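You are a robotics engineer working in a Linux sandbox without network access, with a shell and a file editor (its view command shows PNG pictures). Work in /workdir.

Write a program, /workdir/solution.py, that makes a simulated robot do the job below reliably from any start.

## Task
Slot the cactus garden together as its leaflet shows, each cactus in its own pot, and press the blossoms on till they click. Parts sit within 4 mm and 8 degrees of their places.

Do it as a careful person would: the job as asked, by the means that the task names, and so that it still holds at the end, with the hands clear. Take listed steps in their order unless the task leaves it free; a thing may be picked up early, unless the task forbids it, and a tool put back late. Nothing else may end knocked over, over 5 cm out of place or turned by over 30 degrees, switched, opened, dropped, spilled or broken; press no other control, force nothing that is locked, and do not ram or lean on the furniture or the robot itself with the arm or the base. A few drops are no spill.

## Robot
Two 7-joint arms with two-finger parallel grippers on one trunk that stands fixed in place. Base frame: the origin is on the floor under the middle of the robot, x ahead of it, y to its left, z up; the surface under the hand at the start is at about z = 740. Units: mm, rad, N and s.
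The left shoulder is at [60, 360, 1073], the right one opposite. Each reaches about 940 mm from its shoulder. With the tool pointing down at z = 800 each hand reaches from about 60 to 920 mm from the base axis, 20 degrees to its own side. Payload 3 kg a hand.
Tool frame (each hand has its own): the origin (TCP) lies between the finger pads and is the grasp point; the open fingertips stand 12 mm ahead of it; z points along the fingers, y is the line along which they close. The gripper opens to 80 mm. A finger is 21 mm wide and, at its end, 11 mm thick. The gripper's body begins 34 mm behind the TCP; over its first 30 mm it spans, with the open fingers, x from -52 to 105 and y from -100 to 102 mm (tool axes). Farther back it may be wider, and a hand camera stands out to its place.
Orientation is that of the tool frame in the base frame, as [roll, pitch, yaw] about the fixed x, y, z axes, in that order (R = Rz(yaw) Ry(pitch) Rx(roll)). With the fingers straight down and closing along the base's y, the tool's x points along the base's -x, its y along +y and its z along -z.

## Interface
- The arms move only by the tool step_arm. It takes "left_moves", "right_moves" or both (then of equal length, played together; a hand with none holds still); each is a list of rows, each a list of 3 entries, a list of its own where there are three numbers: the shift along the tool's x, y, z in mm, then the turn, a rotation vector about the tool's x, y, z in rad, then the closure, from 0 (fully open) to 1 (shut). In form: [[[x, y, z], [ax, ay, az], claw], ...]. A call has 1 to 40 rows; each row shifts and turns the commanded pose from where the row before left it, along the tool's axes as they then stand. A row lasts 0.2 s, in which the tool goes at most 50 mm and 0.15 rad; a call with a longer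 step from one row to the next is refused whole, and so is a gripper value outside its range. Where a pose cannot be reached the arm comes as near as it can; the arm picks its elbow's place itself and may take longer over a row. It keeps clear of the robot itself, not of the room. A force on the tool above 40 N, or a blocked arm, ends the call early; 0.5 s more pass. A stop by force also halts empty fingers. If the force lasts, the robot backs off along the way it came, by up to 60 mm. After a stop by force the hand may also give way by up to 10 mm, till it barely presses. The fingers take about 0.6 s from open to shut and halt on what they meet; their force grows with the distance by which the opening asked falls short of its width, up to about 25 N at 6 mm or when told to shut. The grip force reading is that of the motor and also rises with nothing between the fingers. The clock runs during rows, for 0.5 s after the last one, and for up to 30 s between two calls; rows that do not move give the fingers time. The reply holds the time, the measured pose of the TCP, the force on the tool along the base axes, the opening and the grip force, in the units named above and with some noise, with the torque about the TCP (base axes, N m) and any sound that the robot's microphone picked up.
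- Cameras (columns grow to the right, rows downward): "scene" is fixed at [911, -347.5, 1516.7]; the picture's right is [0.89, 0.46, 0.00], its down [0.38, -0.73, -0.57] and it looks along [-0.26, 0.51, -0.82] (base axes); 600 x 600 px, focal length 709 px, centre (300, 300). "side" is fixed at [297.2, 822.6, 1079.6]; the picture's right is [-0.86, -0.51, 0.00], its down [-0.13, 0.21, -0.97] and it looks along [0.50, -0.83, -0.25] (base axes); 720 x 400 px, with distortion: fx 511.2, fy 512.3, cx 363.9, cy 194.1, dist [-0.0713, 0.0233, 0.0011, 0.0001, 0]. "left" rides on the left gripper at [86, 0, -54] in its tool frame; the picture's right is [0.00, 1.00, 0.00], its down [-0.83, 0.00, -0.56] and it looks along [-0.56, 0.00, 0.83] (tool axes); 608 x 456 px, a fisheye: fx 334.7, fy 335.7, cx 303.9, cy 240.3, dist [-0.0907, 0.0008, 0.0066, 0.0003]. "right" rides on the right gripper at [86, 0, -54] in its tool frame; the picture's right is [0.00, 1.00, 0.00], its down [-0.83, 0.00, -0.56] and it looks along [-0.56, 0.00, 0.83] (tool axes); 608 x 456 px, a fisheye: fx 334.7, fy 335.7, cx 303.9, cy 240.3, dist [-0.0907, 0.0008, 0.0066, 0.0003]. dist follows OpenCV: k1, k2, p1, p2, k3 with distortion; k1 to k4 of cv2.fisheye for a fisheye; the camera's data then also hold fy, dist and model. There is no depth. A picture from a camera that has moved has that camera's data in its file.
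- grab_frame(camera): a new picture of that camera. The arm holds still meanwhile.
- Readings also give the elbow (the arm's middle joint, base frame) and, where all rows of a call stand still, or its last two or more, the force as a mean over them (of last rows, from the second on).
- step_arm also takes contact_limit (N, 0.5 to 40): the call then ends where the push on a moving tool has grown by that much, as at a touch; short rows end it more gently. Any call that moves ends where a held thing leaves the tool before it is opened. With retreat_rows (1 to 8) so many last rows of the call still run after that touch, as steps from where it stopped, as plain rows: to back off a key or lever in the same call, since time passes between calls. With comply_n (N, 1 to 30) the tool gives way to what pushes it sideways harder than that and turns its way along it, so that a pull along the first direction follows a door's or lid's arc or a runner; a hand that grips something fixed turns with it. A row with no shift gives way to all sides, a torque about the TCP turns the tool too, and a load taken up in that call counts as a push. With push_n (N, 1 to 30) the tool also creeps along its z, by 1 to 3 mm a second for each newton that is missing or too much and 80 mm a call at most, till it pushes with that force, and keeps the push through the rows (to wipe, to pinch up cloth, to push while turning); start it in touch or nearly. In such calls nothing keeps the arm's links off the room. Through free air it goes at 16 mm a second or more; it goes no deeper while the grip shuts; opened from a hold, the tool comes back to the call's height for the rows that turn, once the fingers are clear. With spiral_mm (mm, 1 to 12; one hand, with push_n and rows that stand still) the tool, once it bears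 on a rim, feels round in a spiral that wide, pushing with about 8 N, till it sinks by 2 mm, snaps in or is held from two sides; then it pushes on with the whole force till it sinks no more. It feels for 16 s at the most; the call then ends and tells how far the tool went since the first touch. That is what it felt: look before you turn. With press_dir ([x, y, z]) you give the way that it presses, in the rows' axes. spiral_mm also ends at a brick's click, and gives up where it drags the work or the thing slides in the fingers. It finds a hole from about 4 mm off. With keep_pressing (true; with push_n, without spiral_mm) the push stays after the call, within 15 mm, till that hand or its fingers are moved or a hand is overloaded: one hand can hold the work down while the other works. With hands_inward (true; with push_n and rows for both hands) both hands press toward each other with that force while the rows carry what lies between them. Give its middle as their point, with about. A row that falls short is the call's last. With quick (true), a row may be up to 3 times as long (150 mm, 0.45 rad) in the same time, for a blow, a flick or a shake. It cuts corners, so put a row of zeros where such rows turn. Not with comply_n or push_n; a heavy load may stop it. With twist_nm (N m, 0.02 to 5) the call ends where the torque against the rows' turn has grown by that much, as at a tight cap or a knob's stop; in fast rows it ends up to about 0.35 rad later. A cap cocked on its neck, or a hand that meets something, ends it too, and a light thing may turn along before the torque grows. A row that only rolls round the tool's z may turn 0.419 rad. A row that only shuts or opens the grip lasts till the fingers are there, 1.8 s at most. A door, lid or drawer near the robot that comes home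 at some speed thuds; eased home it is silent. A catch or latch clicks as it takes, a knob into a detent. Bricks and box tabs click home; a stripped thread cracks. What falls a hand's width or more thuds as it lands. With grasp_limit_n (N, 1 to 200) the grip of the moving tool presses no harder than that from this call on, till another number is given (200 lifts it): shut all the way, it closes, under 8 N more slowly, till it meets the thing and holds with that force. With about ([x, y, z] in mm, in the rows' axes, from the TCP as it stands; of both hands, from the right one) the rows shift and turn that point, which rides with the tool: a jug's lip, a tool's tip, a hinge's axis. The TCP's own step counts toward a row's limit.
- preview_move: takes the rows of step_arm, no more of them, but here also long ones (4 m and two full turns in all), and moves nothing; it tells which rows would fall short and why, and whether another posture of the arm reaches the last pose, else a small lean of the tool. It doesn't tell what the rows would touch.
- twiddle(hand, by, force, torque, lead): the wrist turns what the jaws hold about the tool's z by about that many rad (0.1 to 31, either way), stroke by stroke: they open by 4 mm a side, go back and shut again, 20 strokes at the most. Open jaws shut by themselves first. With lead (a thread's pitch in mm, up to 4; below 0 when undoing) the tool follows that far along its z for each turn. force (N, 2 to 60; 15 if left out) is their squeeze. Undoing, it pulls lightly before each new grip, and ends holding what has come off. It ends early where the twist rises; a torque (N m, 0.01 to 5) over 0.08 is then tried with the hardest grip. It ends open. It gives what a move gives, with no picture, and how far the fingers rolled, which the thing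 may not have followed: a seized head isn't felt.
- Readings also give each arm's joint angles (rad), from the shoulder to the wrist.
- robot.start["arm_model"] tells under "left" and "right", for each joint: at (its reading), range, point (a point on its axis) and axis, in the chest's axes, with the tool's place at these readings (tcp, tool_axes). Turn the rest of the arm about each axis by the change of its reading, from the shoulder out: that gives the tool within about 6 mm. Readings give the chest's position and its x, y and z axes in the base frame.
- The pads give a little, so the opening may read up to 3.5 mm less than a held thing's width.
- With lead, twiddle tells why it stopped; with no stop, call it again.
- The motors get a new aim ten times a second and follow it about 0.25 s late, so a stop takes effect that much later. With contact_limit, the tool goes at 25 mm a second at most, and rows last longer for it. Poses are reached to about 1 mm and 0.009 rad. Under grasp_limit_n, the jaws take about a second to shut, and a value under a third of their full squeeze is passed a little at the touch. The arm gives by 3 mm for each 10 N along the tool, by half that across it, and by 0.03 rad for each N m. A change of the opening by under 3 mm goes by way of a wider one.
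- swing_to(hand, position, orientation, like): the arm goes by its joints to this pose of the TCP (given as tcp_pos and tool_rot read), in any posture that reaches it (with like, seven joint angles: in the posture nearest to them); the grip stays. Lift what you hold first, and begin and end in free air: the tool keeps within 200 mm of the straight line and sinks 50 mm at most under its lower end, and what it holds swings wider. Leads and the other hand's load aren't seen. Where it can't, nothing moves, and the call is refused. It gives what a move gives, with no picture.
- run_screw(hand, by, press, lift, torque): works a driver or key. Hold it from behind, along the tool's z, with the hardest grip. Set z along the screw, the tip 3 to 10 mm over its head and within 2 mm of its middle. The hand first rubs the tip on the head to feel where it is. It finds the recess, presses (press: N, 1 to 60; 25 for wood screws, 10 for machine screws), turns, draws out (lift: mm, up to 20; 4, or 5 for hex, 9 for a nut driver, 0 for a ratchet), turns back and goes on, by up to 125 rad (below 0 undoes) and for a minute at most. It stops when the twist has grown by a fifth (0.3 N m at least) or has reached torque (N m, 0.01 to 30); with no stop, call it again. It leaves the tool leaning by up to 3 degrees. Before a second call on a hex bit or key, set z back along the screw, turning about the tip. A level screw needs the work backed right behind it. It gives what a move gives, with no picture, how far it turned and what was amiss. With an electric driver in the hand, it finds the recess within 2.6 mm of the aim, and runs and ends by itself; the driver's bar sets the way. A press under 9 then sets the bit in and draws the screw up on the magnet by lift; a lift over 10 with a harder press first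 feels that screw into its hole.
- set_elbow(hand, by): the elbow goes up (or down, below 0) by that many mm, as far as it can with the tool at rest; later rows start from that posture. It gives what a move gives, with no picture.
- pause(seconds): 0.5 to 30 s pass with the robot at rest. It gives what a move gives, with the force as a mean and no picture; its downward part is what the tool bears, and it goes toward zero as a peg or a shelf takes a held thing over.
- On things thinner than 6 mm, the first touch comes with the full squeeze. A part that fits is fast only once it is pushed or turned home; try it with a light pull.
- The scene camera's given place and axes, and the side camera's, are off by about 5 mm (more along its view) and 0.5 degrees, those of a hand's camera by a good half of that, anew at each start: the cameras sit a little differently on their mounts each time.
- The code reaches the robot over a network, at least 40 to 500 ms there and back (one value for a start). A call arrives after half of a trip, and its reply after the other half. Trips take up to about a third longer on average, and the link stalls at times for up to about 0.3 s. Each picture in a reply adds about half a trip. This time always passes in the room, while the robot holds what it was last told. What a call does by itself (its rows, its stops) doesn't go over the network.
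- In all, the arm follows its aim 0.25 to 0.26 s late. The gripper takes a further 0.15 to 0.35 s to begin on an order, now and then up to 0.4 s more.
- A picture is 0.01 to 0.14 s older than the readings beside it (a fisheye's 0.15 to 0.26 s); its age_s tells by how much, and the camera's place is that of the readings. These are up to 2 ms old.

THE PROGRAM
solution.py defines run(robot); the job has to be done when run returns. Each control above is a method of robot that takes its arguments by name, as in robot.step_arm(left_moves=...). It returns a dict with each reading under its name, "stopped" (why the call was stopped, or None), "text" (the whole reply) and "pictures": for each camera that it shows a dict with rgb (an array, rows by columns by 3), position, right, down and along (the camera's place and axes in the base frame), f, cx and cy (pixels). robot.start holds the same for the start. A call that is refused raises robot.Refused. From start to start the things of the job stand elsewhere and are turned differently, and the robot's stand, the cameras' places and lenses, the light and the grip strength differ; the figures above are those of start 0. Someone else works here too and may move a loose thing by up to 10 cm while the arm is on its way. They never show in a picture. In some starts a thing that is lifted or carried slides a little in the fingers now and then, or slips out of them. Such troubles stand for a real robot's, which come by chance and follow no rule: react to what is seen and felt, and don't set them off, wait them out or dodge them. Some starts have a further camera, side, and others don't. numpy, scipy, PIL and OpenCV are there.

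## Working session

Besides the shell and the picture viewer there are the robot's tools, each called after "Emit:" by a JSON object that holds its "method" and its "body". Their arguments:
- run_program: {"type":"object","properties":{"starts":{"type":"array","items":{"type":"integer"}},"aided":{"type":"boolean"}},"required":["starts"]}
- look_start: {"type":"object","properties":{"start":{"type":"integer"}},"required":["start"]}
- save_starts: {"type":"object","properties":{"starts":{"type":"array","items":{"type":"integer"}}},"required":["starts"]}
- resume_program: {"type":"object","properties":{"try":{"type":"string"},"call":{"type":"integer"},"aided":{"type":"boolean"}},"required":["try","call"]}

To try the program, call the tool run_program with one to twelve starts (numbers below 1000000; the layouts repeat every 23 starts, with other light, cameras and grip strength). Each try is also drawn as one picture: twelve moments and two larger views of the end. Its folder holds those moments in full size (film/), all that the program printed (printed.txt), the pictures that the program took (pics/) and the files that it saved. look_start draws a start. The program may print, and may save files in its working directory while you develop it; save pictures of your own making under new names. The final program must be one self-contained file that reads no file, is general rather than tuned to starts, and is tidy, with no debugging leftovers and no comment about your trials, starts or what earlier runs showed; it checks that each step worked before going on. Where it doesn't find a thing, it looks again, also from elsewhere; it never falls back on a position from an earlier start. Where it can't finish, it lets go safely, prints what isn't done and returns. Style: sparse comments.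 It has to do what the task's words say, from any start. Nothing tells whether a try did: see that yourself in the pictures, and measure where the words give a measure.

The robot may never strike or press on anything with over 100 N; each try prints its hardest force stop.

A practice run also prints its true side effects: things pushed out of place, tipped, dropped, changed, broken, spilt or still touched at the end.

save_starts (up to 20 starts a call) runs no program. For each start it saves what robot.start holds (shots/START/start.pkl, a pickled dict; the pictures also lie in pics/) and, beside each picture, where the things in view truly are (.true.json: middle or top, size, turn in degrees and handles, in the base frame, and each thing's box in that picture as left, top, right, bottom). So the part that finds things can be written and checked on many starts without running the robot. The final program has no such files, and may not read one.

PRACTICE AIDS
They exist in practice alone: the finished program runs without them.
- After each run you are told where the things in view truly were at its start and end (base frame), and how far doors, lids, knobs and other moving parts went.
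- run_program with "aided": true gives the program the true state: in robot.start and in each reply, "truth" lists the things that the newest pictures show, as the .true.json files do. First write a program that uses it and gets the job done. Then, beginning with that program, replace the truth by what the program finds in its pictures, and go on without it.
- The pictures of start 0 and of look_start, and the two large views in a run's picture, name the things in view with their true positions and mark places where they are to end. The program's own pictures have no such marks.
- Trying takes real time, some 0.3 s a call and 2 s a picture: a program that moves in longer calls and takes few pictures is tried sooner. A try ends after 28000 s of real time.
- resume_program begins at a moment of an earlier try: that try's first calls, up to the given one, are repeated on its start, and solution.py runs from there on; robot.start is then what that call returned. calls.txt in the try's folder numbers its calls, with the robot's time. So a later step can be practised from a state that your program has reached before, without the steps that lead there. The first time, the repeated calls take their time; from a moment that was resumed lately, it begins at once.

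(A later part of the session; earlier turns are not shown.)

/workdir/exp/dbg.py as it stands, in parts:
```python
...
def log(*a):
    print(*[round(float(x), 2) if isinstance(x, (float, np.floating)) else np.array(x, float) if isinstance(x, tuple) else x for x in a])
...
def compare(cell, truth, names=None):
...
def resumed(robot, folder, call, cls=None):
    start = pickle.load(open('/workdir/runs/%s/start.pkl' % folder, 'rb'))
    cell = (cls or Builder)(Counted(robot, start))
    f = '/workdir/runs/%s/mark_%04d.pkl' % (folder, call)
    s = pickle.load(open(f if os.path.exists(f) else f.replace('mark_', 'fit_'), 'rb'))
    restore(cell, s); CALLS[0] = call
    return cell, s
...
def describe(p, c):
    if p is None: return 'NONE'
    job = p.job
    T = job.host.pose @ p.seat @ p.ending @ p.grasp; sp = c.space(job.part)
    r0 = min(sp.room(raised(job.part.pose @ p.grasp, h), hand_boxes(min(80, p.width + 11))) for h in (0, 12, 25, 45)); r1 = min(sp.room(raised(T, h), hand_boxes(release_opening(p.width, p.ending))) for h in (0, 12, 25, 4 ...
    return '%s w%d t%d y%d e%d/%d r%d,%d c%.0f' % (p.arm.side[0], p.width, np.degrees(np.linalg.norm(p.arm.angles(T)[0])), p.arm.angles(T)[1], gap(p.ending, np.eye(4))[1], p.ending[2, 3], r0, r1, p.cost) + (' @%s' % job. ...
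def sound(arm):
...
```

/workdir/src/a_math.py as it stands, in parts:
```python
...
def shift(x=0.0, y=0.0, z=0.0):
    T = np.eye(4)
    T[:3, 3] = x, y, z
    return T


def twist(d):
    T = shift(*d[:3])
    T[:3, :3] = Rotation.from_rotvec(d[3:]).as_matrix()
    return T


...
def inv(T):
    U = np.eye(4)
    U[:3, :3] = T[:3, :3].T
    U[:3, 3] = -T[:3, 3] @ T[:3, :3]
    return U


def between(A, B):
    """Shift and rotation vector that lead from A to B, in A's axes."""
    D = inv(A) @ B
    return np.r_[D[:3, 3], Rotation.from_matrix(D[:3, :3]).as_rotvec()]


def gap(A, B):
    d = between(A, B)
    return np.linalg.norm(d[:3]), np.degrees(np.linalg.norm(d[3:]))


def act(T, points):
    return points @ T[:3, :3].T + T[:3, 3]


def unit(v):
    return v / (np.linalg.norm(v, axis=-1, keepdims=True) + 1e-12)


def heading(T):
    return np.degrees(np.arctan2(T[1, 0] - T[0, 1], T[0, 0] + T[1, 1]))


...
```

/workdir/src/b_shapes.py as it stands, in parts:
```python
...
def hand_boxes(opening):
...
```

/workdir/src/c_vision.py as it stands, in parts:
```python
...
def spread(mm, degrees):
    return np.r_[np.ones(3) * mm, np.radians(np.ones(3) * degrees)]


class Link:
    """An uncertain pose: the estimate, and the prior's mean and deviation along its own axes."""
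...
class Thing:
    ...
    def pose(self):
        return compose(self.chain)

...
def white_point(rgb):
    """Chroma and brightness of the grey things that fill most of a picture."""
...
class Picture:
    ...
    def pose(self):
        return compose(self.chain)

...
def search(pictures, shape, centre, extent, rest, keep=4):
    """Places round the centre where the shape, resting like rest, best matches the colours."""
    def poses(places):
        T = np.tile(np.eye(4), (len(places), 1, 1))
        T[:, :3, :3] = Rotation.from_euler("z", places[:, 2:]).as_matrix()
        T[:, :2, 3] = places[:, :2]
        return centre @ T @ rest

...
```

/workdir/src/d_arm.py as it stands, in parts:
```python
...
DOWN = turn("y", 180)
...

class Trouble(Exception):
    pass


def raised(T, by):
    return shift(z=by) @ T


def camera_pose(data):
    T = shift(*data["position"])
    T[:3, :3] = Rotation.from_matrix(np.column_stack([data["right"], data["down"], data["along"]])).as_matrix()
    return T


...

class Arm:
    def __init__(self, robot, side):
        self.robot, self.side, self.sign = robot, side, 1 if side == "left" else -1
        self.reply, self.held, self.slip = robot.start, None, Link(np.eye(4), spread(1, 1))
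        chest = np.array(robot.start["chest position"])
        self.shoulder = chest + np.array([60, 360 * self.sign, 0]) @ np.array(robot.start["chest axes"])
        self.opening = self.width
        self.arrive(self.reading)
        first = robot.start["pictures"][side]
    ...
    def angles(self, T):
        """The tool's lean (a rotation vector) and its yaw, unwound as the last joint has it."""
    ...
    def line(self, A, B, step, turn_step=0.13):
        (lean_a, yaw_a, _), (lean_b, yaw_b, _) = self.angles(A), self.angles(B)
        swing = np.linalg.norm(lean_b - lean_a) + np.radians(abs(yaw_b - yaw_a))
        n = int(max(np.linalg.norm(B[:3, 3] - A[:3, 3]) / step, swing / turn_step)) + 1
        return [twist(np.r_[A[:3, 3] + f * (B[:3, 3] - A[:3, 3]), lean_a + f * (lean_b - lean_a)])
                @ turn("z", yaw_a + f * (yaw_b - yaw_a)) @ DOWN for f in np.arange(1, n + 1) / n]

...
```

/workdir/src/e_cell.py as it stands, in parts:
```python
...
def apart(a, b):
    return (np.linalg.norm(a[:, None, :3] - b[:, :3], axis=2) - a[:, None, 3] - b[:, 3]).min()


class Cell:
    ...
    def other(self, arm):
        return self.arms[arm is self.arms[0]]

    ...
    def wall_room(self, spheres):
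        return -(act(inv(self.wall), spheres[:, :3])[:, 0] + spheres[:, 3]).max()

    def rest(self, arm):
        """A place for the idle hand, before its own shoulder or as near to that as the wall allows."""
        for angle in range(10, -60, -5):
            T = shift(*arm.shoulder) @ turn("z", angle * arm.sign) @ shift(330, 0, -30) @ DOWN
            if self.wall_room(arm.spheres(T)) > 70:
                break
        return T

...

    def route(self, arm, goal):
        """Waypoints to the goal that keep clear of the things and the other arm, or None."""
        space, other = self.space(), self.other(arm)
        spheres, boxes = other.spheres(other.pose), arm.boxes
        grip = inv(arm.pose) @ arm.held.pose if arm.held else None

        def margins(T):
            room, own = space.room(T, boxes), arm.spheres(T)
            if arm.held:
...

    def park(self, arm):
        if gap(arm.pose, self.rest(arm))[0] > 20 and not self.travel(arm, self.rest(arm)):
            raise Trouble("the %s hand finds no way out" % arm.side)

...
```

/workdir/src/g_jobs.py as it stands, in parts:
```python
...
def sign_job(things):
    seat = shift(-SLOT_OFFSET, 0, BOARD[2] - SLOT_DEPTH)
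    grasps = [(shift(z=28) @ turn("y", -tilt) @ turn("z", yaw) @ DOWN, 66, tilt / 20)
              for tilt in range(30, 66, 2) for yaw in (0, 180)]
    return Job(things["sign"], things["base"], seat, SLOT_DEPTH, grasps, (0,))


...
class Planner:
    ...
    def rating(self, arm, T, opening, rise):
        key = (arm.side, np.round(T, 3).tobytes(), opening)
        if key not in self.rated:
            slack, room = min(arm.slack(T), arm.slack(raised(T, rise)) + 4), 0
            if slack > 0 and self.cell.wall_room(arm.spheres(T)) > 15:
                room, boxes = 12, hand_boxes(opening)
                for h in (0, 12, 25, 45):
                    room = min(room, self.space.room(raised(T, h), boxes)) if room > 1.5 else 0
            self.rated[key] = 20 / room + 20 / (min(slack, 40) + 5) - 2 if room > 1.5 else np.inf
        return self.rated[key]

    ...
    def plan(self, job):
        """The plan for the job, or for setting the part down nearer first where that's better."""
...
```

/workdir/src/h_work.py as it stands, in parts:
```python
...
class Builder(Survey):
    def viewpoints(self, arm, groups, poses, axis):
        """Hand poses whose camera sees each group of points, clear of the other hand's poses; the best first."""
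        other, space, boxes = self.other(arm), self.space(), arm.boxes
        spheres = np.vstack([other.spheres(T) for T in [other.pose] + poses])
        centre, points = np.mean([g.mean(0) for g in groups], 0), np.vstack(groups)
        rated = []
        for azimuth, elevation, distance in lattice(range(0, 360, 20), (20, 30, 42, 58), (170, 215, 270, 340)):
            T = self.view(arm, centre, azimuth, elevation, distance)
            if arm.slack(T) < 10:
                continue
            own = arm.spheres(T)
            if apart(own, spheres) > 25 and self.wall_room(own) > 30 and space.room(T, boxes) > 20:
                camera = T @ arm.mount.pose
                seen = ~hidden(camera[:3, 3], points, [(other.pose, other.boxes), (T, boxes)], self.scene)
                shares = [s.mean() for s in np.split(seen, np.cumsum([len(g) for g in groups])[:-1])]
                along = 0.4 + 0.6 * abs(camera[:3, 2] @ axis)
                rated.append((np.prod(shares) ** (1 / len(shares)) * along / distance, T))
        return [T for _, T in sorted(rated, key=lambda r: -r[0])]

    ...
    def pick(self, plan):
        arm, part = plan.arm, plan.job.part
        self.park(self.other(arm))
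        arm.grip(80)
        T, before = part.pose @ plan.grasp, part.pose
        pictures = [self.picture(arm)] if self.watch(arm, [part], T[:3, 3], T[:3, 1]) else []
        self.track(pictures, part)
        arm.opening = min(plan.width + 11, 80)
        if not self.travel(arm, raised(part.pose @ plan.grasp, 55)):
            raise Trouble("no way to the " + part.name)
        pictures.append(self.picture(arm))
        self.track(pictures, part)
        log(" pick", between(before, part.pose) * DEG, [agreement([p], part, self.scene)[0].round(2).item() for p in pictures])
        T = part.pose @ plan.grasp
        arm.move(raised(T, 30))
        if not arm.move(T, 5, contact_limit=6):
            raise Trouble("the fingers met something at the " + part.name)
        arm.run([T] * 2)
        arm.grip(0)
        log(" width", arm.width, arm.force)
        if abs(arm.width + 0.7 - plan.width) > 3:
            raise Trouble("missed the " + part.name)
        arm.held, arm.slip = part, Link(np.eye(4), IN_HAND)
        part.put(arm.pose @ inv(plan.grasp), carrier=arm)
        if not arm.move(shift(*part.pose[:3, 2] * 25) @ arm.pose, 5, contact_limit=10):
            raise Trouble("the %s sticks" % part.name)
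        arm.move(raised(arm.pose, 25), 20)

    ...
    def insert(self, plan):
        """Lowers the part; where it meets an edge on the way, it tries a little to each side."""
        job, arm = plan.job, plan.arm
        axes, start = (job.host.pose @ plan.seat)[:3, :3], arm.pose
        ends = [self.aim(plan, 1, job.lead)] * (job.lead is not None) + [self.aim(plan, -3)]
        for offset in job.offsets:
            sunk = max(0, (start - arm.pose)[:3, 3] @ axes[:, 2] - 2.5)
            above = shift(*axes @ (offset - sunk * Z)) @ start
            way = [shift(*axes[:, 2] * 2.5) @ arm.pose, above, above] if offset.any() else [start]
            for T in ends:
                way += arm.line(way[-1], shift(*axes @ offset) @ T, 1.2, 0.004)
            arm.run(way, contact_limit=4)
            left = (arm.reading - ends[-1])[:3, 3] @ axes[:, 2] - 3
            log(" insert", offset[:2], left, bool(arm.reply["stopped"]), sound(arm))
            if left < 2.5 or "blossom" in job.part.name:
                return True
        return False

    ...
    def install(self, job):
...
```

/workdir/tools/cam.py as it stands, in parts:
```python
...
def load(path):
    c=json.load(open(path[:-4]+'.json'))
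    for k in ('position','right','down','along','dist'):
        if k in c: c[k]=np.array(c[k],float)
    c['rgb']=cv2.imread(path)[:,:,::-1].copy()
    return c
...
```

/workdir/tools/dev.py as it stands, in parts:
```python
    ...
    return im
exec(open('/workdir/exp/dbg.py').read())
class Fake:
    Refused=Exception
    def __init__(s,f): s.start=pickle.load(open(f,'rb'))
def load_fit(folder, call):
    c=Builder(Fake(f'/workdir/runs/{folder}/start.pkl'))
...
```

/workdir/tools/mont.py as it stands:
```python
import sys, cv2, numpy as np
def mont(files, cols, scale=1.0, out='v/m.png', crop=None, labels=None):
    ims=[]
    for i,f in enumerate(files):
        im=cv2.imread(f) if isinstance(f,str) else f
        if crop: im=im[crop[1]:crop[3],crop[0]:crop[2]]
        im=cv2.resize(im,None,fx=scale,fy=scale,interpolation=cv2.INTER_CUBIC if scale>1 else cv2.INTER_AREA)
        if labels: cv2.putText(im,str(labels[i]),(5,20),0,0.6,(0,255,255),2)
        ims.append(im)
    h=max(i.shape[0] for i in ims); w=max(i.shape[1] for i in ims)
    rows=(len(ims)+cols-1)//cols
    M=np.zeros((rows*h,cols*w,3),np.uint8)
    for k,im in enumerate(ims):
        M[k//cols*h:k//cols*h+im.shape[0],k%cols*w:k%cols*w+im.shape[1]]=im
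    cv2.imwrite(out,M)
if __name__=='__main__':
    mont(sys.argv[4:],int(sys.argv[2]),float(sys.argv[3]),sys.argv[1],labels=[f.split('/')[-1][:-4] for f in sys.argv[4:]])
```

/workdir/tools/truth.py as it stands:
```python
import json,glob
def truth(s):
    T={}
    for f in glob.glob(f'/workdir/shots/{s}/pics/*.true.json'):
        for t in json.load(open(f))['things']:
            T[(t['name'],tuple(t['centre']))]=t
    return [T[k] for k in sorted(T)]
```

View /workdir/runs/017_start0/film.png

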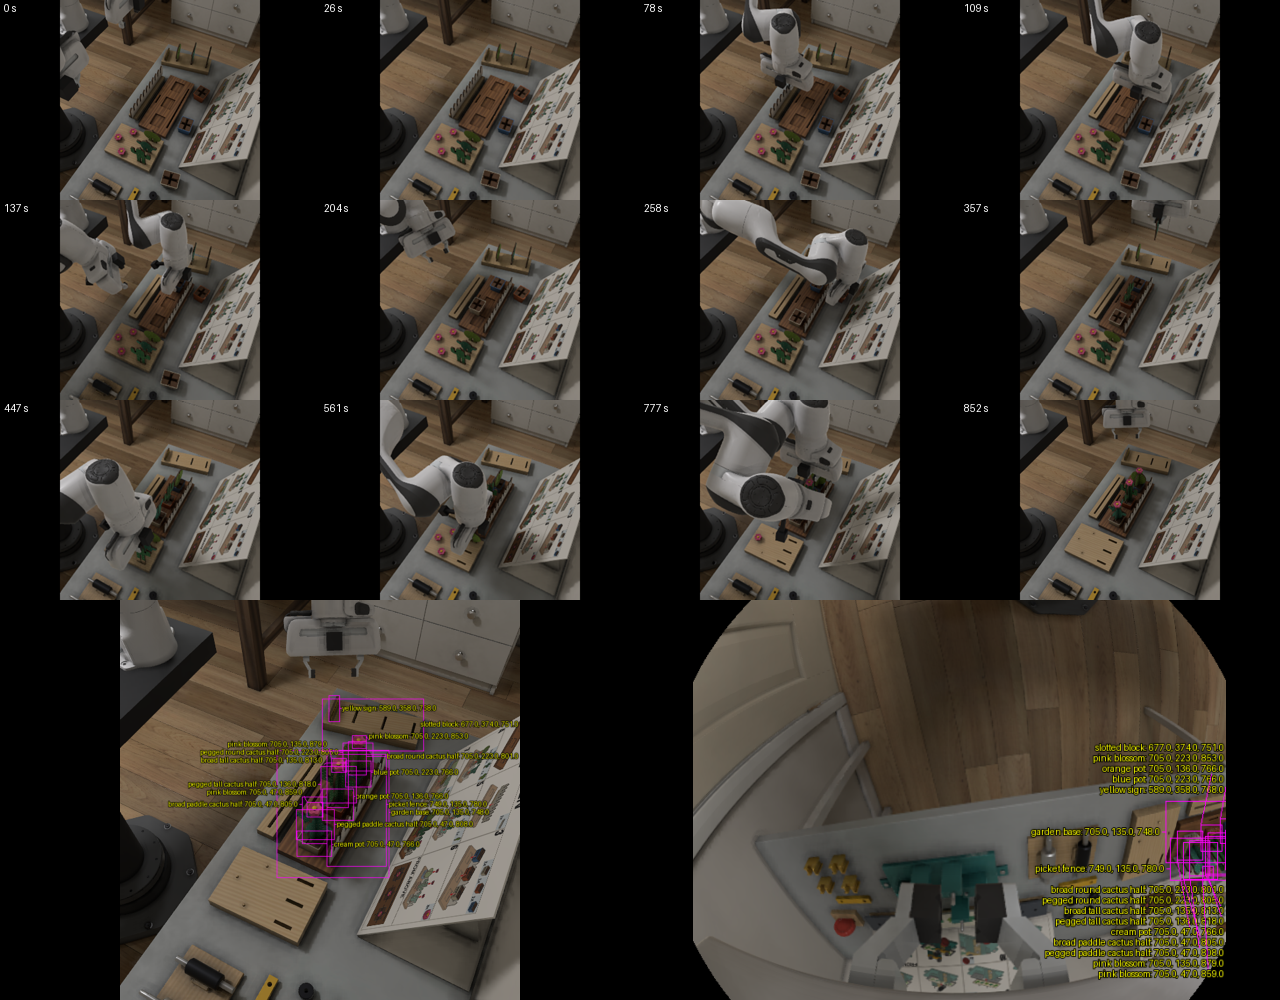

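```bash
cd /workdir; short(){ grep -A1 -E "^($2) " runs/$1/replies.txt | grep -v '^--' | sed -E 's/(right_(elbow|torque|finger)|left_(elbow|torque|finger)|chest)[^|]*(\||$)//g; s/ +/ /g' | cut -c1-${3:-900}; }; grep -n "hover pegged round" runs/017_start0/printed.txt; short 017_start0 "413|414" 1200;  short 017_start0 "57[0-9]" 500
```

```text
111:#412 hover pegged round t=579 cpu=58
413 step_arm L n=40 {'contact_limit': 4}
 t: 587.8 | left_tcp_pos: [705.0, 223.0, 901.1] | left_tool_rot: [3.137, -0.019, -3.138] | left_force: [-0.2, 0.0, -0.7] | left_gripper_width: 4.7 | left_joint angles: [-2.15, -0.813, 2.19, 1.707, 0.749, 1.051, -0.218] | right_tcp_pos: [591.1, 126.6, 946.6] | right_tool_rot: [-3.133, 0.621, -2.444] | right_force: [-0.4, 0.4, -0.2] | right_gripper_width: 12.7 | right_joint angles: [0.771, 0.499, -0.047, 1.962, -0.148, 0.061, 0.188] | left joints allow a turn about the tool's z of: [0.0, 0.0] | 
414 step_arm L n=24 {'contact_limit': 4}
 t: 588.5 | left_tcp_pos: [705.0, 223.0, 901.1] | left_tool_rot: [3.137, -0.019, -3.138] | left_force: [0.2, 0.4, 0.8] | left_gripper_width: 4.7 | left_joint angles: [-2.15, -0.813, 2.19, 1.707, 0.749, 1.051, -0.218] | left hand out of reach, approached as far as the arm can: row 1 (row 1: the arm would meet the other arm; short by 7.0 mm and 0.0 rad) | right_tcp_pos: [591.1, 126.6, 946.6] | right_tool_rot: [-3.133, 0.621, -2.444] | right_force: [0.7, 0.0, 0.1] | right_gripper_width: 12.7 | right_joint angles: [0.771, 0.499, -0.047, 1.962, -0.148, 0.061, 0.188] | left joints allow a turn about the tool's z of: [0.0, 0.0] | 
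570 step_arm L n=3 {}
 t: 847.0 | left_tcp_pos: [704.6, 47.5, 911.5] | left_tool_rot: [3.138, -0.021, 1.573] | left_force: [-0.1, 0.5, 0.0] | left_mean force: [-0.21, 0.2, 0.24] | left_gripper_width: 79.9 | left_joint angles: [-2.258, -0.778, 2.576, 1.454, 0.426, 1.044, -1.339] | right_tcp_pos: [384.9, -417.3, 1042.6] | right_tool_rot: [-3.138, 0.003, 2.967] | right_force: [0.2, 0.7, -0.1] | right_mean force: [-0.22, 0.39, -0.15] | right_gripper_width: 12.7 | right_joint angles: [0.065, -0.688, -0.23, 2.766, -0.171, 
571 step_arm L n=11 {}
 t: 849.7 | left_tcp_pos: [563.1, 406.5, 914.5] | left_tool_rot: [-3.134, 0.623, 2.097] | left_force: [-0.4, 0.2, -0.1] | left_mean force: [-0.69, 0.53, -0.24] | left_gripper_width: 79.9 | left_joint angles: [-2.41, -0.206, 2.185, 2.402, 1.192, 0.829, -2.19] | right_tcp_pos: [385.3, -417.6, 1042.3] | right_tool_rot: [-3.138, 0.003, 2.967] | right_force: [0.0, -0.6, -0.8] | right_mean force: [0.25, -0.32, 0.1] | right_gripper_width: 12.7 | right_joint angles: [0.065, -0.686, -0.232, 2.765, -0.171
572 step_arm L n=4 {}
 t: 851.1 | left_tcp_pos: [561.3, 405.3, 829.7] | left_tool_rot: [3.14, 0.63, 2.096] | left_force: [0.9, 0.1, 1.0] | left_mean force: [0.42, -0.09, -0.53] | left_gripper_width: 79.9 | left_joint angles: [-2.489, -0.503, 2.276, 2.351, 1.517, 0.939, -2.431] | right_tcp_pos: [385.1, -417.4, 1042.3] | right_tool_rot: [-3.138, 0.003, 2.967] | right_force: [0.1, 0.5, -0.2] | right_mean force: [0.01, 0.04, 0.21] | right_gripper_width: 12.7 | right_joint angles: [0.065, -0.688, -0.23, 2.766, -0.171, 1.0
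573 grab_frame n=0 {'camera': 'left'}
 taken
574 preview_move L n=9 {}
 left hand would fall short: row 8, 9 (row 8: joint 2, 7 at its end (1 is at the shoulder); short by 6.0 mm and 0.279 rad; another posture of the arm reaches the last pose)
575 preview_move L n=11 {}
 left hand would fall short: row 9, 10, 11 (row 9: joint 2, 7 at its end (1 is at the shoulder); short by 5.0 mm and 0.244 rad; another posture of the arm reaches the last pose)
576 preview_move L n=11 {}
 left hand would fall short: row 9, 10, 11 (row 9: joint 2, 7 at its end (1 is at the shoulder); short by 4.0 mm and 0.209 rad; another posture of the arm reaches the last pose)
577 preview_move L n=13 {}
 left hand would fall short: row 10, 11, 12, 13 (row 10: joint 2, 7 at its end (1 is at the shoulder); short by 2.0 mm and 0.157 rad; another posture of the arm reaches the last pose)
```

```bash
cd /workdir; cat > tools/joints.py <<'E'
import re,sys,json,numpy as np
np.set_printoptions(precision=2, suppress=True, linewidth=200)
L=open('/workdir/runs/%s/replies.txt'%sys.argv[1]).read().split('\n')
side=sys.argv[2]; last=None; lo,hi=int(sys.argv[3]),int(sys.argv[4]); thr=float(sys.argv[5]) if len(sys.argv)>5 else 0.5
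for a,b in zip(L[::2],L[1::2]):
    if side+'_joint angles' not in b or not lo<=int(a.split()[0])<=hi: continue
    g=lambda k: np.array(json.loads(re.search(side+'_'+k+r': (\[.*?\])',b).group(1)))
    q=g('joint angles')
    if last is None or abs(q-last).max()>thr:
        print(a.split()[0],g('tcp_pos').astype(int),g('tool_rot'),q,g('elbow').astype(int)); last=q
E
python3 tools/joints.py 017_start0 left 0 420 0.9; python3 -c "
import pickle; s=pickle.load(open('runs/017_start0/start.pkl','rb')); m=s['arm_model']['left']; print(m)"
```

```text
2 [ 509  223 1028] [-3.14  0.   -3.14] [ 0.19 -0.18  0.1   2.39  0.02  0.93  0.28] [  82  347 1398]
4 [688 233 915] [-3.14  0.01  1.91] [ 0.09  0.46  0.12  1.85 -0.07  0.83 -0.99] [ 272  331 1320]
10 [718 170 914] [ 3.14 -0.39  3.13] [ 0.28  0.87 -0.04  1.11  0.12  1.55  0.21] [ 344  280 1213]
13 [581 278 913] [-3.14  0.31  2.87] [ 0.19  0.12 -0.02  2.5   0.17  0.22 -0.27] [ 177  337 1375]
16 [722 281 936] [-3.14 -0.04 -2.36] [ 0.29  0.52 -0.2   1.69  0.16  0.97  0.79] [ 283  313 1309]
22 [ 383  414 1041] [ 3.14  0.   -2.97] [ 0.01 -0.68 -0.18  2.77 -0.13  1.05  0.11] [ -77  374 1369]
45 [559 133 848] [3.14 0.63 3.14] [-0.32  0.45  0.69  2.31 -1.94  0.45  2.08] [ 258  367 1330]
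48 [615 133 843] [ 3.14 -0.    1.56] [-0.53  0.82  0.98  1.97 -0.92  0.88 -0.62] [ 320  432 1253]
78 [806  70 823] [ 3.13  0.13 -3.06] [ 0.07  1.19  0.57  0.98 -0.7   1.03  0.73] [ 375  292 1125]
104 [ 384  416 1041] [-3.14  0.   -2.97] [-0.75 -0.77  0.56  2.75  0.43  1.12 -0.36] [ -33  210 1348]
125 [475 164 885] [3.14 0.63 2.79] [-1.04 -0.79  1.77  2.61  2.15  0.46 -1.4 ] [  11  119 1282]
141 [671 143 838] [-3.14  0.63  1.75] [-1.97 -1.03  2.03  1.9   1.75  1.29 -2.13] [ 240  121 1205]
144 [680  90 844] [-3.13 -0.78 -0.02] [-1.45 -1.59  1.85  1.92  2.02  0.58 -3.62] [ 100   37 1040]
175 [790 291 868] [-3.14  0.24  1.75] [-2.36 -1.23  1.95  1.36  1.38  1.37 -1.91] [ 332  199 1149]
178 [804 231 821] [ 3.14 -0.01  2.96] [-2.33 -1.43  1.89  1.13  1.3   1.36 -0.45] [ 334  183 1090]
226 [766 388 894] [3.13 0.   1.74] [-2.38 -1.11  1.98  1.48  1.06  1.24 -1.95] [ 328  210 1182]
255 [740 397 892] [3.14 0.45 0.35] [-2.8  -1.13  2.28  0.98  0.79  1.77 -3.16] [ 373  315 1157]
258 [703 377 879] [3.14 0.   1.74] [-2.2  -1.03  1.95  1.78  1.07  1.15 -2.03] [ 289  172 1209]
288 [586 345 900] [ 3.14  0.63 -2.79] [-1.57 -0.97  1.85  2.42  1.83  0.4  -0.74] [ 138   86 1230]
292 [638 365 872] [ 3.12 -0.    1.74] [-2.01 -0.95  1.9   2.05  1.1   1.03 -2.08] [ 245  144 1233]
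326 [ 731 -116  913] [-3.1   0.26 -3.1 ] [-1.96 -1.34  1.93  0.96  1.12  1.16  0.34] [ 251   96 1119]
354 [ 383  414 1041] [-3.14  0.   -2.96] [-1.14 -1.04  0.87  2.72  0.75  1.34 -0.64] [  17  110 1277]
373 [ 671  235 1016] [-3.14  0.45  1.75] [-2.1  -0.43  2.09  1.93  0.94  1.1  -1.84] [ 204  251 1342]
393 [729 -37 886] [ 3.13  0.01 -3.12] [-2.11 -1.25  2.1   0.97  0.98  1.35  0.23] [ 282  127 1132]
{'at': [0.19076, -0.18012, 0.10472, 2.39354, 0.02356, 0.92747, 0.2796], 'range': [[-2.86234, 2.86234], [-1.72788, 1.72788], [-2.86234, 2.86234], [0.10472, 3.03687], [-2.86234, 2.86234], [-0.57596, 3.12414], [-3.64774, 2.07694]], 'point': [[60.0, 360.0, 0.0], [60.0, 360.0, 0.0], [4.4, 370.7, 310.9], [82.0, 347.0, 325.6], [424.3, 246.6, 161.2], [424.3, 246.6, 161.2], [508.9, 222.3, 54.2]], 'axis': [[0.0, 0.0, -1.0], [0.1895, 0.9819, 0.0], [0.176, -0.034, -0.9838], [0.2895, 0.957, 0.0187], [-0.769, 0.2209, 0.5999], [0.276, 0.9611, -0.0001], [0.0001, 0.0, 1.0]], 'slides': [False, False, False, False, False, False, False], 'tcp': [508.9, 222.3, -45.8], 'tool_axes': [[-1.0, 0.0, 0.0001], [0.0, 1.0, 0.0], [-0.0001, 0.0, -1.0]]}
```

```bash
cd /workdir; cat > /tmp/k1.py <<'E'
def spin(axis, angles):
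    """Rotation matrices about y (1) or z (2) for an array of angles."""
    R, i, j = np.zeros(np.shape(angles) + (3, 3)), (axis + 1) % 3, (axis + 2) % 3
    R[..., axis, axis], R[..., i, i], R[..., j, j] = 1, np.cos(angles), np.cos(angles)
    R[..., j, i], R[..., i, j] = np.sin(angles), -np.sin(angles)
    return R

UPPER_ARM, FOREARM, HAND = np.array([(82.5, 0, 316), (-82.5, 0, 384), (-88, 0, 207)])

class Joints:
    """One arm's kinematics."""

    def __init__(self, start, side):
        model = start["arm_model"][side]
        self.root = shift(*start["chest position"])
        self.root[:3, :3] = np.transpose(start["chest axes"])
        self.root = self.root @ shift(*model["point"][0])
        self.limits, self.known = np.array(model["range"]).T, {}
        self.limits[0, 3] = 0.55

    def frames(self, q):
        """The elbow, the wrist and the tool's pose."""
        R = self.root[:3, :3] @ spin(2, -q[0]) @ spin(1, q[1]) @ spin(2, -q[2])
        elbow = self.root[:3, 3] + R @ UPPER_ARM
        R = R @ spin(1, q[3])
        wrist = elbow + R @ FOREARM
        R = R @ spin(2, -q[4]) @ spin(1, q[5])
        T = shift(*wrist + R @ HAND)
        T[:3, :3] = R @ spin(2, -q[6])
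        return elbow, wrist, T

    def margin(self, q):
        return np.degrees(np.minimum(q - self.limits[0], self.limits[1] - q).min(-1))

    def posture(self, T):
        """Joint angles for the pose with the elbow high and far from the stops, or None."""
        key = T.round(2).tobytes()
        if key not in self.known:
            q = self.solutions(inv(self.root) @ T)
            q = q[(self.margin(q) > 0) & (np.abs(q[:, 2]) < 1.5)]
            cost = q[:, 2] ** 2 + (q[:, 4] / 2) ** 2 + 10 / (np.minimum(self.margin(q), 30) + 1)
            self.known[key] = q[cost.argmin()] if len(q) else None
        return self.known[key]

    def solutions(self, T):
        q7 = np.tile(np.linspace(*self.limits[:, 6], 200), 2)
        R = T[:3, :3] @ spin(2, q7)
        wrist = T[:3, 3] @ R - HAND
        a, b = np.linalg.norm(UPPER_ARM), np.linalg.norm(FOREARM)
        with np.errstate(invalid="ignore"):
            bend = np.arccos(((wrist ** 2).sum(1) - a * a - b * b) / (2 * a * b))
            q4 = bend + np.arccos(UPPER_ARM @ FOREARM / a / b)
            span = UPPER_ARM @ spin(1, q4) + FOREARM
            q5 = np.arcsin(wrist[:, 1] / span[:, 0])
        q5[200:] = np.copysign(np.pi, q5[200:]) - q5[200:]
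        q6 = np.arctan2(span[:, 0] * np.cos(q5), span[:, 2]) - np.arctan2(wrist[:, 0], wrist[:, 2])
        R = R @ spin(1, -q6) @ spin(2, q5) @ spin(1, -q4)
        side = -np.sign(R[:, 2, 0])
        q1, q3 = -np.arctan2(side * R[:, 1, 2], side * R[:, 0, 2]), np.arctan(R[:, 2, 1] / R[:, 2, 0])
        return np.c_[q1, side * np.arccos(R[:, 2, 2].clip(-1, 1)), q3, q4, q5, q6, q7]
E
cat > /tmp/k2.py <<'E'
exec(open('/workdir/tools/dev.py').read()); exec(open('/tmp/k1.py').read())
import re
start=pickle.load(open('/workdir/runs/017_start0/start.pkl','rb'))
L=open('/workdir/runs/017_start0/replies.txt').read().split('\n')
for side in ('left','right'):
    J=Joints(start,side); errs=[]; back=[]; t0=time.time(); print(J.limits)
    for a,b in list(zip(L[::2],L[1::2])):
        if side+'_joint angles' not in b: continue
        g=lambda k: np.array(json.loads(re.search(side+'_'+k+r': (\[.*?\])',b).group(1)))
        T=shift(*g('tcp_pos')); T[:3,:3]=Rotation.from_euler('xyz',g('tool_rot')).as_matrix()
        e,w,F=J.frames(g('joint angles')); errs.append(np.r_[F[:3,3]-T[:3,3],gap(F,T)[1],e-g('elbow')])
        q=J.posture(T)
        if q is None: print('none',a.split()[0],g('joint angles'))
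        else: back.append(np.r_[gap(J.frames(q)[2],T),J.margin(q),abs(q[2])])
    print(np.mean(errs,0),np.std(errs,0),np.max(back,0),np.min(back,0),(time.time()-t0)/len(errs))
E
python3 /tmp/k2.py
```

```text
[[-2.86 -1.73 -2.86  0.55 -2.86 -0.58 -3.65]
 [ 2.86  1.73  2.86  3.04  2.86  3.12  2.08]]
[ 0.01 -0.95 -0.37  0.13 -0.07 -1.15 -0.11] [0.64 0.78 0.76 0.06 1.57 1.54 1.54] [ 0.    0.11 70.46  0.61] [0.   0.   4.66 0.  ] 0.0005631477210172423
[[-2.86 -1.73 -2.86  0.55 -2.86 -0.58 -3.65]
 [ 2.86  1.73  2.86  3.04  2.86  3.12  2.08]]
[   0.01 -277.49   -0.21   60.2    -0.45  -97.58   -0.4 ] [  0.79 435.33   0.71  59.83   1.48 141.32   1.4 ] [ 0.    0.1  50.98  0.76] [0.   0.   8.24 0.  ] 0.00044212143891935894
```

```bash
cd /workdir; python3 -c "
import pickle
s=pickle.load(open('runs/017_start0/start.pkl','rb')); m=s['arm_model']['right']; print(m)
for n in range(0,23,3):
    s=pickle.load(open(f'shots/{n}/start.pkl','rb')); print(s['chest position'],s['chest axes'][0],s['arm_model']['right']['point'][0], s['right_joint angles'], s['left_joint angles'])"
```

```text
{'at': [0.28222, 0.00262, 0.06981, 2.03418, -0.00017, 1.10497, 0.35221], 'range': [[-2.86234, 2.86234], [-1.72788, 1.72788], [-2.86234, 2.86234], [0.10472, 3.03687], [-2.86234, 2.86234], [-0.57596, 3.12414], [-3.64774, 2.07694]], 'point': [[60.0, -360.0, 0.0], [60.0, -360.0, 0.0], [60.8, -359.8, 316.0], [138.2, -331.3, 315.8], [495.0, -200.2, 217.0], [495.0, -200.2, 217.0], [577.6, -169.9, 110.0]], 'axis': [[0.0, 0.0, 1.0], [-0.2786, 0.9604, 0.0], [0.0024, 0.0007, 1.0], [-0.3448, 0.9387, 0.0002], [0.8386, 0.3081, -0.4492], [-0.3449, 0.9386, 0.0], [-0.0001, -0.0001, -1.0]], 'slides': [False, False, False, False, False, False, False], 'tcp': [577.6, -169.9, 10.0], 'tool_axes': [[-1.0, 0.0001, 0.0001], [0.0001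, 1.0, -0.0001], [-0.0001, -0.0001, -1.0]]}Traceback (most recent call last):
  File "<string>", line 5, in <module>
    s=pickle.load(open(f'shots/{n}/start.pkl','rb')); print(s['chest position'],s['chest axes'][0],s['arm_model']['right']['point'][0], s['right_joint angles'], s['left_joint angles'])
                                                                                                   ~^^^^^^^^^^^^^
KeyError: 'arm_model'
```

```bash
cd /workdir; python3 - <<'E'
def sub(f,a,b,n=1):
    s=open(f).read(); assert a in s,(f,a); open(f,'w').write(s.replace(a,b) if n==0 else s.replace(a,b,n))
def cut(f,a,b,new):
    s=open(f).read(); i=s.index(a); j=s.index(b,i) if b else len(s); open(f,'w').write(s[:i]+new+s[j:])
cut('src/d_arm.py','STILL = ','\n\nclass Trouble','UPPER_ARM, FOREARM, HAND = np.array([(82.5, 0, 316), (-82.5, 0, 384), (-88, 0, 207)])\n')
cut('src/d_arm.py','class Arm:',None,'''def straight(A, B, step, turn_step=0.13):
    """Poses along the straight way from A to B."""
    d = between(A, B)
    n = int(max(np.linalg.norm(d[:3]) / step, np.linalg.norm(d[3:]) / turn_step)) + 1
    return [A @ twist(d * (i + 1) / n) for i in range(n)]


def spin(axis, angles):
    """Rotation matrices about y (1) or z (2)."""
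    R, i, j = np.zeros(np.shape(angles) + (3, 3)), (axis + 1) % 3, (axis + 2) % 3
    R[..., axis, axis], R[..., i, i], R[..., j, j] = 1, np.cos(angles), np.cos(angles)
    R[..., j, i], R[..., i, j] = np.sin(angles), -np.sin(angles)
    return R


class Joints:
    """An arm's kinematics. Angles count as in the left arm; times mirror they are this arm's readings."""

    def __init__(self, start, side):
        model = start["arm_model"][side]
        self.root = shift(*start["chest position"])
        self.root[:3, :3] = np.transpose(start["chest axes"])
        self.root = self.root @ shift(*model["point"][0])
        self.mirror = np.ones(7) if side == "left" else np.array([-1, 1, -1, 1, -1, 1, -1])
        self.limits, self.known = np.sort(np.transpose(model["range"]) * self.mirror, 0), {}
        self.limits[0, 3] = 0.65  # the arm is nearly straight there

    def frames(self, q):
        """The elbow, the wrist and the tool's pose."""
        R = self.root[:3, :3] @ spin(2, -q[0]) @ spin(1, q[1]) @ spin(2, -q[2])
        elbow = self.root[:3, 3] + R @ UPPER_ARM
        R = R @ spin(1, q[3])
        wrist = elbow + R @ FOREARM
        R = R @ spin(2, -q[4]) @ spin(1, q[5])
        T = shift(*wrist + R @ HAND)
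        T[:3, :3] = R @ spin(2, -q[6])
        return elbow, wrist, T

    def margin(self, q):
        return np.degrees(np.minimum(q - self.limits[0], self.limits[1] - q).min(-1))

    def solutions(self, T):
        """Joint angles that give the pose, for many angles of the last joint."""
        q7 = np.tile(np.linspace(*self.limits[:, 6], 200), 2)
        R = T[:3, :3] @ spin(2, q7)
        reach = T[:3, 3] @ R - HAND
        a, b = np.linalg.norm(UPPER_ARM), np.linalg.norm(FOREARM)
        with np.errstate(invalid="ignore"):
            q4 = np.arccos(((reach ** 2).sum(1) - a * a - b * b) / (2 * a * b)) + np.arccos(UPPER_ARM @ FOREARM / a / b)
            span = UPPER_ARM @ spin(1, q4) + FOREARM
            q5 = np.arcsin(reach[:, 1] / span[:, 0])
        q5[200:] = np.copysign(np.pi, q5[200:]) - q5[200:]
        q6 = np.arctan2(span[:, 0] * np.cos(q5), span[:, 2]) - np.arctan2(reach[:, 0], reach[:, 2])
        R = R @ spin(1, -q6) @ spin(2, q5) @ spin(1, -q4)
        side = -np.sign(R[:, 2, 0])
        q1, q3 = -np.arctan2(side * R[:, 1, 2], side * R[:, 0, 2]), np.arctan(R[:, 2, 1] / R[:, 2, 0])
        return np.c_[q1, side * np.arccos(R[:, 2, 2].clip(-1, 1)), q3, q4, q5, q6, q7]

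    def posture(self, T):
        """The angles for the pose with the elbow high and the joints far from their stops, or None."""
        key = T.round(2).tobytes()
        if key not in self.known:
            q = self.solutions(inv(self.root) @ T)
            q = q[(self.margin(q) > 2) & (np.abs(q[:, 2]) < 1.2)]
            cost = q[:, 2] ** 2 + (q[:, 4] / 2) ** 2 + 10 / np.minimum(self.margin(q), 30)
            self.known[key] = q[cost.argmin()] if len(q) else None
        return self.known[key]

    def spheres(self, q):
        """Centres and radii that enclose the arm from the elbow on."""
        elbow, wrist, T = self.frames(q)
        hand = np.array([(0, y, -68, 48) for y in (-75, -38, 0, 38, 75)] + [
            (90, 0, -66, 32), (0, 45, -12, 30), (0, -45, -12, 30), (0, 0, -135, 62), (0, 0, -210, 75)])
        return np.vstack([np.c_[act(T, hand[:, :3]), hand[:, 3]], np.c_[np.linspace(wrist, elbow, 7), np.full(7, 75)]])


class Arm:
    def __init__(self, robot, side):
        self.robot, self.side, self.sign = robot, side, 1 if side == "left" else -1
        self.reply, self.joints = robot.start, Joints(robot.start, side)
        self.shoulder = self.joints.root[:3, 3]
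        self.opening, self.held, self.slip = self.width, None, Link(np.eye(4), spread(1, 1))
        self.arrive(self.reading)
        first = robot.start["pictures"][side]
        self.mount = Link(inv(self.pose) @ camera_pose(first), spread(3, 0.5))
        self.white = white_point(first["rgb"])

    @property
    def pose(self):
        return self.link.pose

    @property
    def chain(self):
        return [self.link, self.slip]

    @property
    def reading(self):
        T = shift(*self.reply[self.side + "_tcp_pos"])
        T[:3, :3] = Rotation.from_euler("xyz", self.reply[self.side + "_tool_rot"]).as_matrix()
        return T

    @property
    def angles(self):
        return self.joints.mirror * self.reply[self.side + "_joint angles"]

    @property
    def width(self):
        return self.reply[self.side + "_gripper_width"]

    @property
    def force(self):
        return np.array(self.reply[self.side + "_force"])

    @property
    def boxes(self):
        return hand_boxes(self.width)

    def arrive(self, pose):
        self.link = Link(pose, spread(0.5, 0.15))

    def slack(self, T):
        """Degrees left to the nearest stop of a joint, or 0 out of reach."""
        q = self.joints.posture(T)
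        return 0 if q is None else self.joints.margin(q)

    def spheres(self, T=None):
        return self.joints.spheres(self.angles if T is None else self.joints.posture(T))

    def rows(self, poses):
        closure = float(np.clip(1 - self.opening / 80, 0, 1))
        steps = [between(A, B) for A, B in zip([self.pose] + poses, poses)]
        return {self.side + "_moves": [[d[:3].tolist(), d[3:].tolist(), closure] for d in steps]}

    def reaches(self, target):
        return "fall short" not in self.robot.preview_move(**self.rows(straight(self.pose, target, 15)))["text"]

    def run(self, poses, **options):
        """Plays the poses as rows. Returns whether the hand got to the last one."""
        for first in range(0, len(poses), 40):
            batch, start = poses[first:first + 40], self.pose
            self.reply = self.robot.step_arm(**self.rows(batch), **options)
            if self.reply["stopped"] or "out of reach" in self.reply["text"]:
                on_line = "on the row's line" in (self.reply["stopped"] or "")
                way = [T for A, B in zip([start] + batch, batch) for T in straight(A, B, 0.3)]
                nearest = min(way, key=lambda T: np.linalg.norm((T - self.reading)[:3, 3]))
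                self.arrive(nearest if on_line else self.reading)
                return False
            self.settle(batch[-1], gap(start, batch[-1])[0])
        return True

    def settle(self, target, distance):
        """After a short move the commanded pose is more exact than the reading."""
        off, angle = gap(target, self.reading)
        trust = 0.3 * min(1, distance / 80) if off < 4 and angle < 1.2 else 0.6
        self.arrive(target @ twist(trust * between(target, self.reading)))

    def move(self, target, step=30, **options):
        pause = [] if "contact_limit" in options else [target] * 2
        return self.run(straight(self.pose, target, step) + pause, **options)

    def swing(self, target):
        """Goes there by the joints. Returns False if the robot won't."""
        try:
            self.reply = self.robot.swing_to(
                hand=self.side, position=target[:3, 3].tolist(),
                orientation=Rotation.from_matrix(target[:3, :3]).as_euler("xyz").tolist(),
                like=(self.joints.posture(target) * self.joints.mirror).tolist())
        except self.robot.Refused as e:
            log("refused", str(e)[:200])
            return False
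        if self.reply["stopped"]:
            self.arrive(self.reading)
            raise Trouble("the %s hand was stopped on its way: %s" % (self.side, self.reply["stopped"]))
        self.settle(target, 100)
        if np.abs(self.angles - self.joints.posture(target)).max() > 0.2 or gap(target, self.reading)[0] > 3.5: log("SWING", self.angles - self.joints.posture(target), gap(target, self.reading))
        return True

    def grip(self, opening, **options):
        self.opening = opening
        self.run([self.pose], **options)


''')
cut('src/e_cell.py','    def route(','    def park(','''    def routes(self, arm, goal):
        """Yields lists of poses that lead to the goal clear of the things and the other arm, low ones first."""
        space, spheres, boxes = self.space(), self.other(arm).spheres(), arm.boxes
        start, joints, checked = arm.pose, arm.joints, {}
        grip = inv(start) @ arm.held.pose if arm.held else None
        error = start - joints.frames(arm.angles)[2]

        def margins(q, T):
            room, own = space.room(T, boxes), joints.spheres(q)
            if arm.held:
                room = min(room, space.room(T @ grip, arm.held.shape.boxes))
                load = act(T @ grip, arm.held.shape.hull[::10])
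                own = np.vstack([own, np.c_[load, np.zeros(len(load))]])
            return np.array([room, apart(own, spheres), self.wall_room(own)])

        def clear(A, B):
            a, b = arm.angles if A is start else joints.posture(A), joints.posture(B)
            if a is None or b is None:
                return False
            n = int(gap(A, B)[0] / 10 + np.abs(b - a).max() / 0.06) + 1
            for f in np.random.default_rng(0).permutation(n) / n + 1 / n:
                q = a + f * (b - a)
                T = joints.frames(q)[2] + (A is start) * (1 - f) * error
                eased = [least + 0.15 * np.linalg.norm(T[:2, 3] - place) for place, least in tight]
                if (T[2, 3] < min(A[2, 3], B[2, 3]) - 40 or np.linalg.norm((T - A - f * (B - A))[:3, 3]) > 170
                        or (margins(q, T) < np.min(eased + [(15, 20, 30)], 0)).any()):
                    return False
            return True

        if not arm.slack(goal):
            return
        tight = [(T[:2, 3], margins(q, T) - 2) for q, T in ((arm.angles, start), (joints.posture(goal), goal))]
        options, rest = [[]], self.rest(arm)
        for pull, height in itertools.product((0, 80, 180), range(820, 1120, 20)):
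            if height > min(start[2, 3], goal[2, 3]) + 10:
                ends = [shift(*unit((arm.shoulder - T[:3, 3]) * (1, 1, 0)) * pull) @ raised(T, max(0, height - T[2, 3]))
                        for T in (start, goal)]
                options += [ends[1:], ends[:1], ends] + [[ends[0], rest, ends[1]]] * (height > 1040)
        for option in options:
            way = [start] + [T for T in option if min(gap(T, start)[0], gap(T, goal)[0]) > 5] + [goal]
            keys = [np.r_[A, B].tobytes() for A, B in zip(way, way[1:])]
            if all(checked[k] if k in checked else checked.setdefault(k, clear(A, B))
                   for k, A, B in zip(keys, way, way[1:])):
                yield way[1:]

    def travel(self, arm, goal):
        for skip in (0, 4, 12):
            way = next(itertools.islice(self.routes(arm, goal), skip, None), None)
            if way is None:
                break
            if all(arm.swing(T) for T in way):
                return True
        return False

''')
sub('src/e_cell.py','''            if self.wall_room(arm.spheres(T)) > 70:''','''            if arm.slack(T) and self.wall_room(arm.spheres(T)) > 70:''')
sub('src/e_cell.py','shift(330, 0, -30)','shift(370, 0, -60)')
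sub('src/h_work.py','''        spheres = np.vstack([other.spheres(T) for T in [other.pose] + poses])''','''        spheres = np.vstack([other.spheres()] + [other.spheres(T) for T in poses if other.slack(T)])''')
sub('src/h_work.py','way += arm.line(way[-1], ','way += straight(way[-1], ')
sub('src/h_work.py','''        arm.opening = min(plan.width + 11, 80)
''','''        arm.grip(min(plan.width + 11, 80))
''')
sub('src/g_jobs.py','''            slack, room = min(arm.slack(T), arm.slack(raised(T, rise)) + 4), 0''','''            slack, room = arm.slack(T) and min(arm.slack(T), arm.slack(raised(T, rise))), 0''')
sub('src/g_jobs.py','20 / (min(slack, 40) + 5) - 2','20 / (min(slack, 25) + 3) - 2')
sub('exp/dbg.py',"np.degrees(np.linalg.norm(p.arm.angles(T)[0])), p.arm.angles(T)[1]","np.degrees(np.arccos(-T[2, 2])), heading(T @ DOWN)")
sub('exp/dbg.py',"r%d,%d c%.0f'","r%d,%d s%d,%d c%.0f'")
sub('exp/dbg.py',"r0, r1, p.cost)","r0, r1, p.arm.slack(job.part.pose @ p.grasp), p.arm.slack(T), p.cost)")
sub('tools/dev.py',"def __init__(s,f): s.start=pickle.load(open(f,'rb'))","""def __init__(s,f):
        s.start=pickle.load(open(f,'rb')); s.start.setdefault('arm_model',pickle.load(open('/workdir/runs/017_start0/start.pkl','rb'))['arm_model'])""")
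E
cat > exp/e7.py <<'E'
def run(robot):
    c, s = resumed(robot, '017_start0', 565)
    c.install(sign_job(c.things))
    compare(c, c.robot.truth, ['sign', 'base'])
    for a in c.arms: c.park(a)
E
tools/build.sh exp/dbg.py exp/e7.py; python3 -c "
import pickle
for n in range(0,23,4):
    s=pickle.load(open(f'shots/{n}/start.pkl','rb')); print(list(s) if n==0 else '', s['chest position'],s['chest axes'][0])"
```

```text
1433 solution.py
['stopped', 'text', 't', 'left_tcp_pos', 'left_tool_rot', 'left_force', 'left_torque', 'left_gripper_width', 'left_finger_force', 'left_joint angles', 'left_elbow', 'right_tcp_pos', 'right_tool_rot', 'right_force', 'right_torque', 'right_gripper_width', 'right_finger_force', 'right_joint angles', 'right_elbow', 'chest position', 'chest axes', 'pictures'] [-0.1, -1.0, 1072.7] [1.0, 0.0, 0.0]
 [-1.7, 1.6, 1073.2] [1.0, 0.0, 0.0]
 [0.7, -0.6, 1072.3] [1.0, 0.0, 0.0]
 [-1.1, 0.4, 1073.3] [1.0, 0.0, 0.0]
 [1.6, -0.8, 1073.6] [1.0, 0.0, 0.0]
 [-0.1, -0.4, 1073.0] [1.0, 0.0, 0.0]
```

Emit:
{"method": "resume_program", "body": {"try": "017_start0", "call": 565, "aided": true}}

```text
start 0: the program ran to its end; ended at 914 s after 44 calls; force stops 3, the hardest at 53 N; side effects: none; picture: runs/018_start0/film.png
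truly, at the start (base frame, mm): garden base middle [705.0, 135.0, 748.0], turned -90.0 degrees; picket fence middle [616.0, 134.0, 780.0], turned -90.0 degrees; yellow sign middle [590.0, 358.0, 768.0], turned -80.0 degrees; blue pot middle [807.0, 73.0, 756.0], turned -85.0 degrees; broad round cactus half middle [638.0, 367.0, 789.0], turned -80.0 degrees; pegged round cactus half middle [730.0, -37.0, 793.0], turned 2.0 degrees; orange pot middle [804.0, 232.0, 756.0], turned -100.0 degrees; broad tall cactus half middle [766.0, 389.0, 801.0], turned -80.0 degrees; pegged tall cactus half middle [733.0, -118.0, 806.0], turned 2.0 degrees; cream pot middle [843.0, -128.0, 756.0], turned 11.0 degrees; broad paddle cactus half middle [702.0, 378.0, 793.0], turned -80.0 degrees; pegged paddle cactus half middle [732.0, -79.0, 796.0], turned 2.0 degrees; pink blossom middle [655.0, -41.0, 769.0], turned 2.0 degrees; pink blossom middle [658.0, -121.0, 769.0], turned 2.0 degrees; pink blossom middle [620.0, -83.0, 769.0], turned 2.0 degrees; fence block middle [616.0, 134.0, 748.0], turned -90.0 degrees
truly, at the end (base frame, mm): garden base middle [705.0, 135.0, 748.0], turned -90.0 degrees; picket fence middle [748.0, 136.0, 780.0], turned -90.0 degrees; yellow sign middle [666.0, 139.0, 803.0], turned -89.0 degrees; blue pot middle [704.0, 224.0, 766.0], turned -90.0 degrees; broad round cactus half middle [638.0, 366.0, 789.0], turned -80.0 degrees; pegged round cactus half middle [786.0, -54.0, 793.0], turned 0.0 degrees; orange pot middle [674.0, 117.0, 781.0], turned -82.0 degrees; broad tall cactus half middle [622.0, 109.0, 766.0], turned -82.0 degrees; pegged tall cactus half middle [786.0, -138.0, 806.0], turned 0.0 degrees; cream pot middle [705.0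, 47.0, 766.0], turned -90.0 degrees; broad paddle cactus half middle [702.0, 378.0, 793.0], turned -80.0 degrees; pegged paddle cactus half middle [705.0, 48.0, 808.0], turned -179.0 degrees; pink blossom middle [710.0, -57.0, 769.0], turned 0.0 degrees; pink blossom middle [708.0, 219.0, 788.0], turned -67.0 degrees; pink blossom middle [673.0, -96.0, 769.0], turned 0.0 degrees; steel roller middle [655.0, -310.0, 761.0], turned -90.0 degrees
sign l w66 t53 y179 e0/0 r4,2 s2,21 c15
 pick [-1.19 -1.55 -0.08 -0.35 -0.05 -0.32] [0.53, 0.35]
 width 65.1 [0.2 0.1 0.2]
refused it found no way there; nothing moved
SWING [-0.02 -0.02  0.02  0.01 -0.   -0.    0.  ] [11.07  1.1 ]
 slip [-1.03 -0.01 -1.16 -0.42  0.06  0.27] +- [1.53 0.3  0.98] off [ 2.31  0.13 36.19 -0.85 -0.25  0.27] [0.13 0.31]
 slip [-0.74 -0.01 -1.38 -0.34 -0.55  0.21] +- [1.5  0.3  0.98] off [ 3.65 -1.82 42.21 -2.14 -0.83 -0.31] [0.14 0.33]
#591 hover sign t=886 cpu=8
 insert [0. 0.] 40.45 True stops so far: 5, the hardest at 53 N
 insert [0.6 0. ] 42.45 True stops so far: 5, the hardest at 53 N
 insert [-0.6 -0. ] 42.95 True stops so far: 5, the hardest at 53 N
 insert [1.2 0. ] 41.24 True stops so far: 5, the hardest at 53 N
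 insert [-1.2 -0. ] 43.45 True stops so far: 5, the hardest at 53 N
 insert [0.3 0. ] 43.15 True stops so far: 5, the hardest at 53 N
 insert [-0.3 -0. ] 43.66 True stops so far: 5, the hardest at 53 N
 insert [0.9 0. ] 41.76 True stops so far: 5, the hardest at 53 N
 insert [-0.9 -0. ] 42.55 True stops so far: 5, the hardest at 53 N
 insert [1.7 0. ] 43.14 True stops so far: 5, the hardest at 53 N
 insert [-1.7 -0. ] 43.05 True stops so far: 5, the hardest at 53 N
 placed [ 0.52 -0.14 -0.52  0.42  0.42 -1.22] [ 0.11 73.15]
base [ 1.2  0.7 -0.5] 0.0; sign [ -3.1  -3.6 -42.5] -2.2 tilt 82
```

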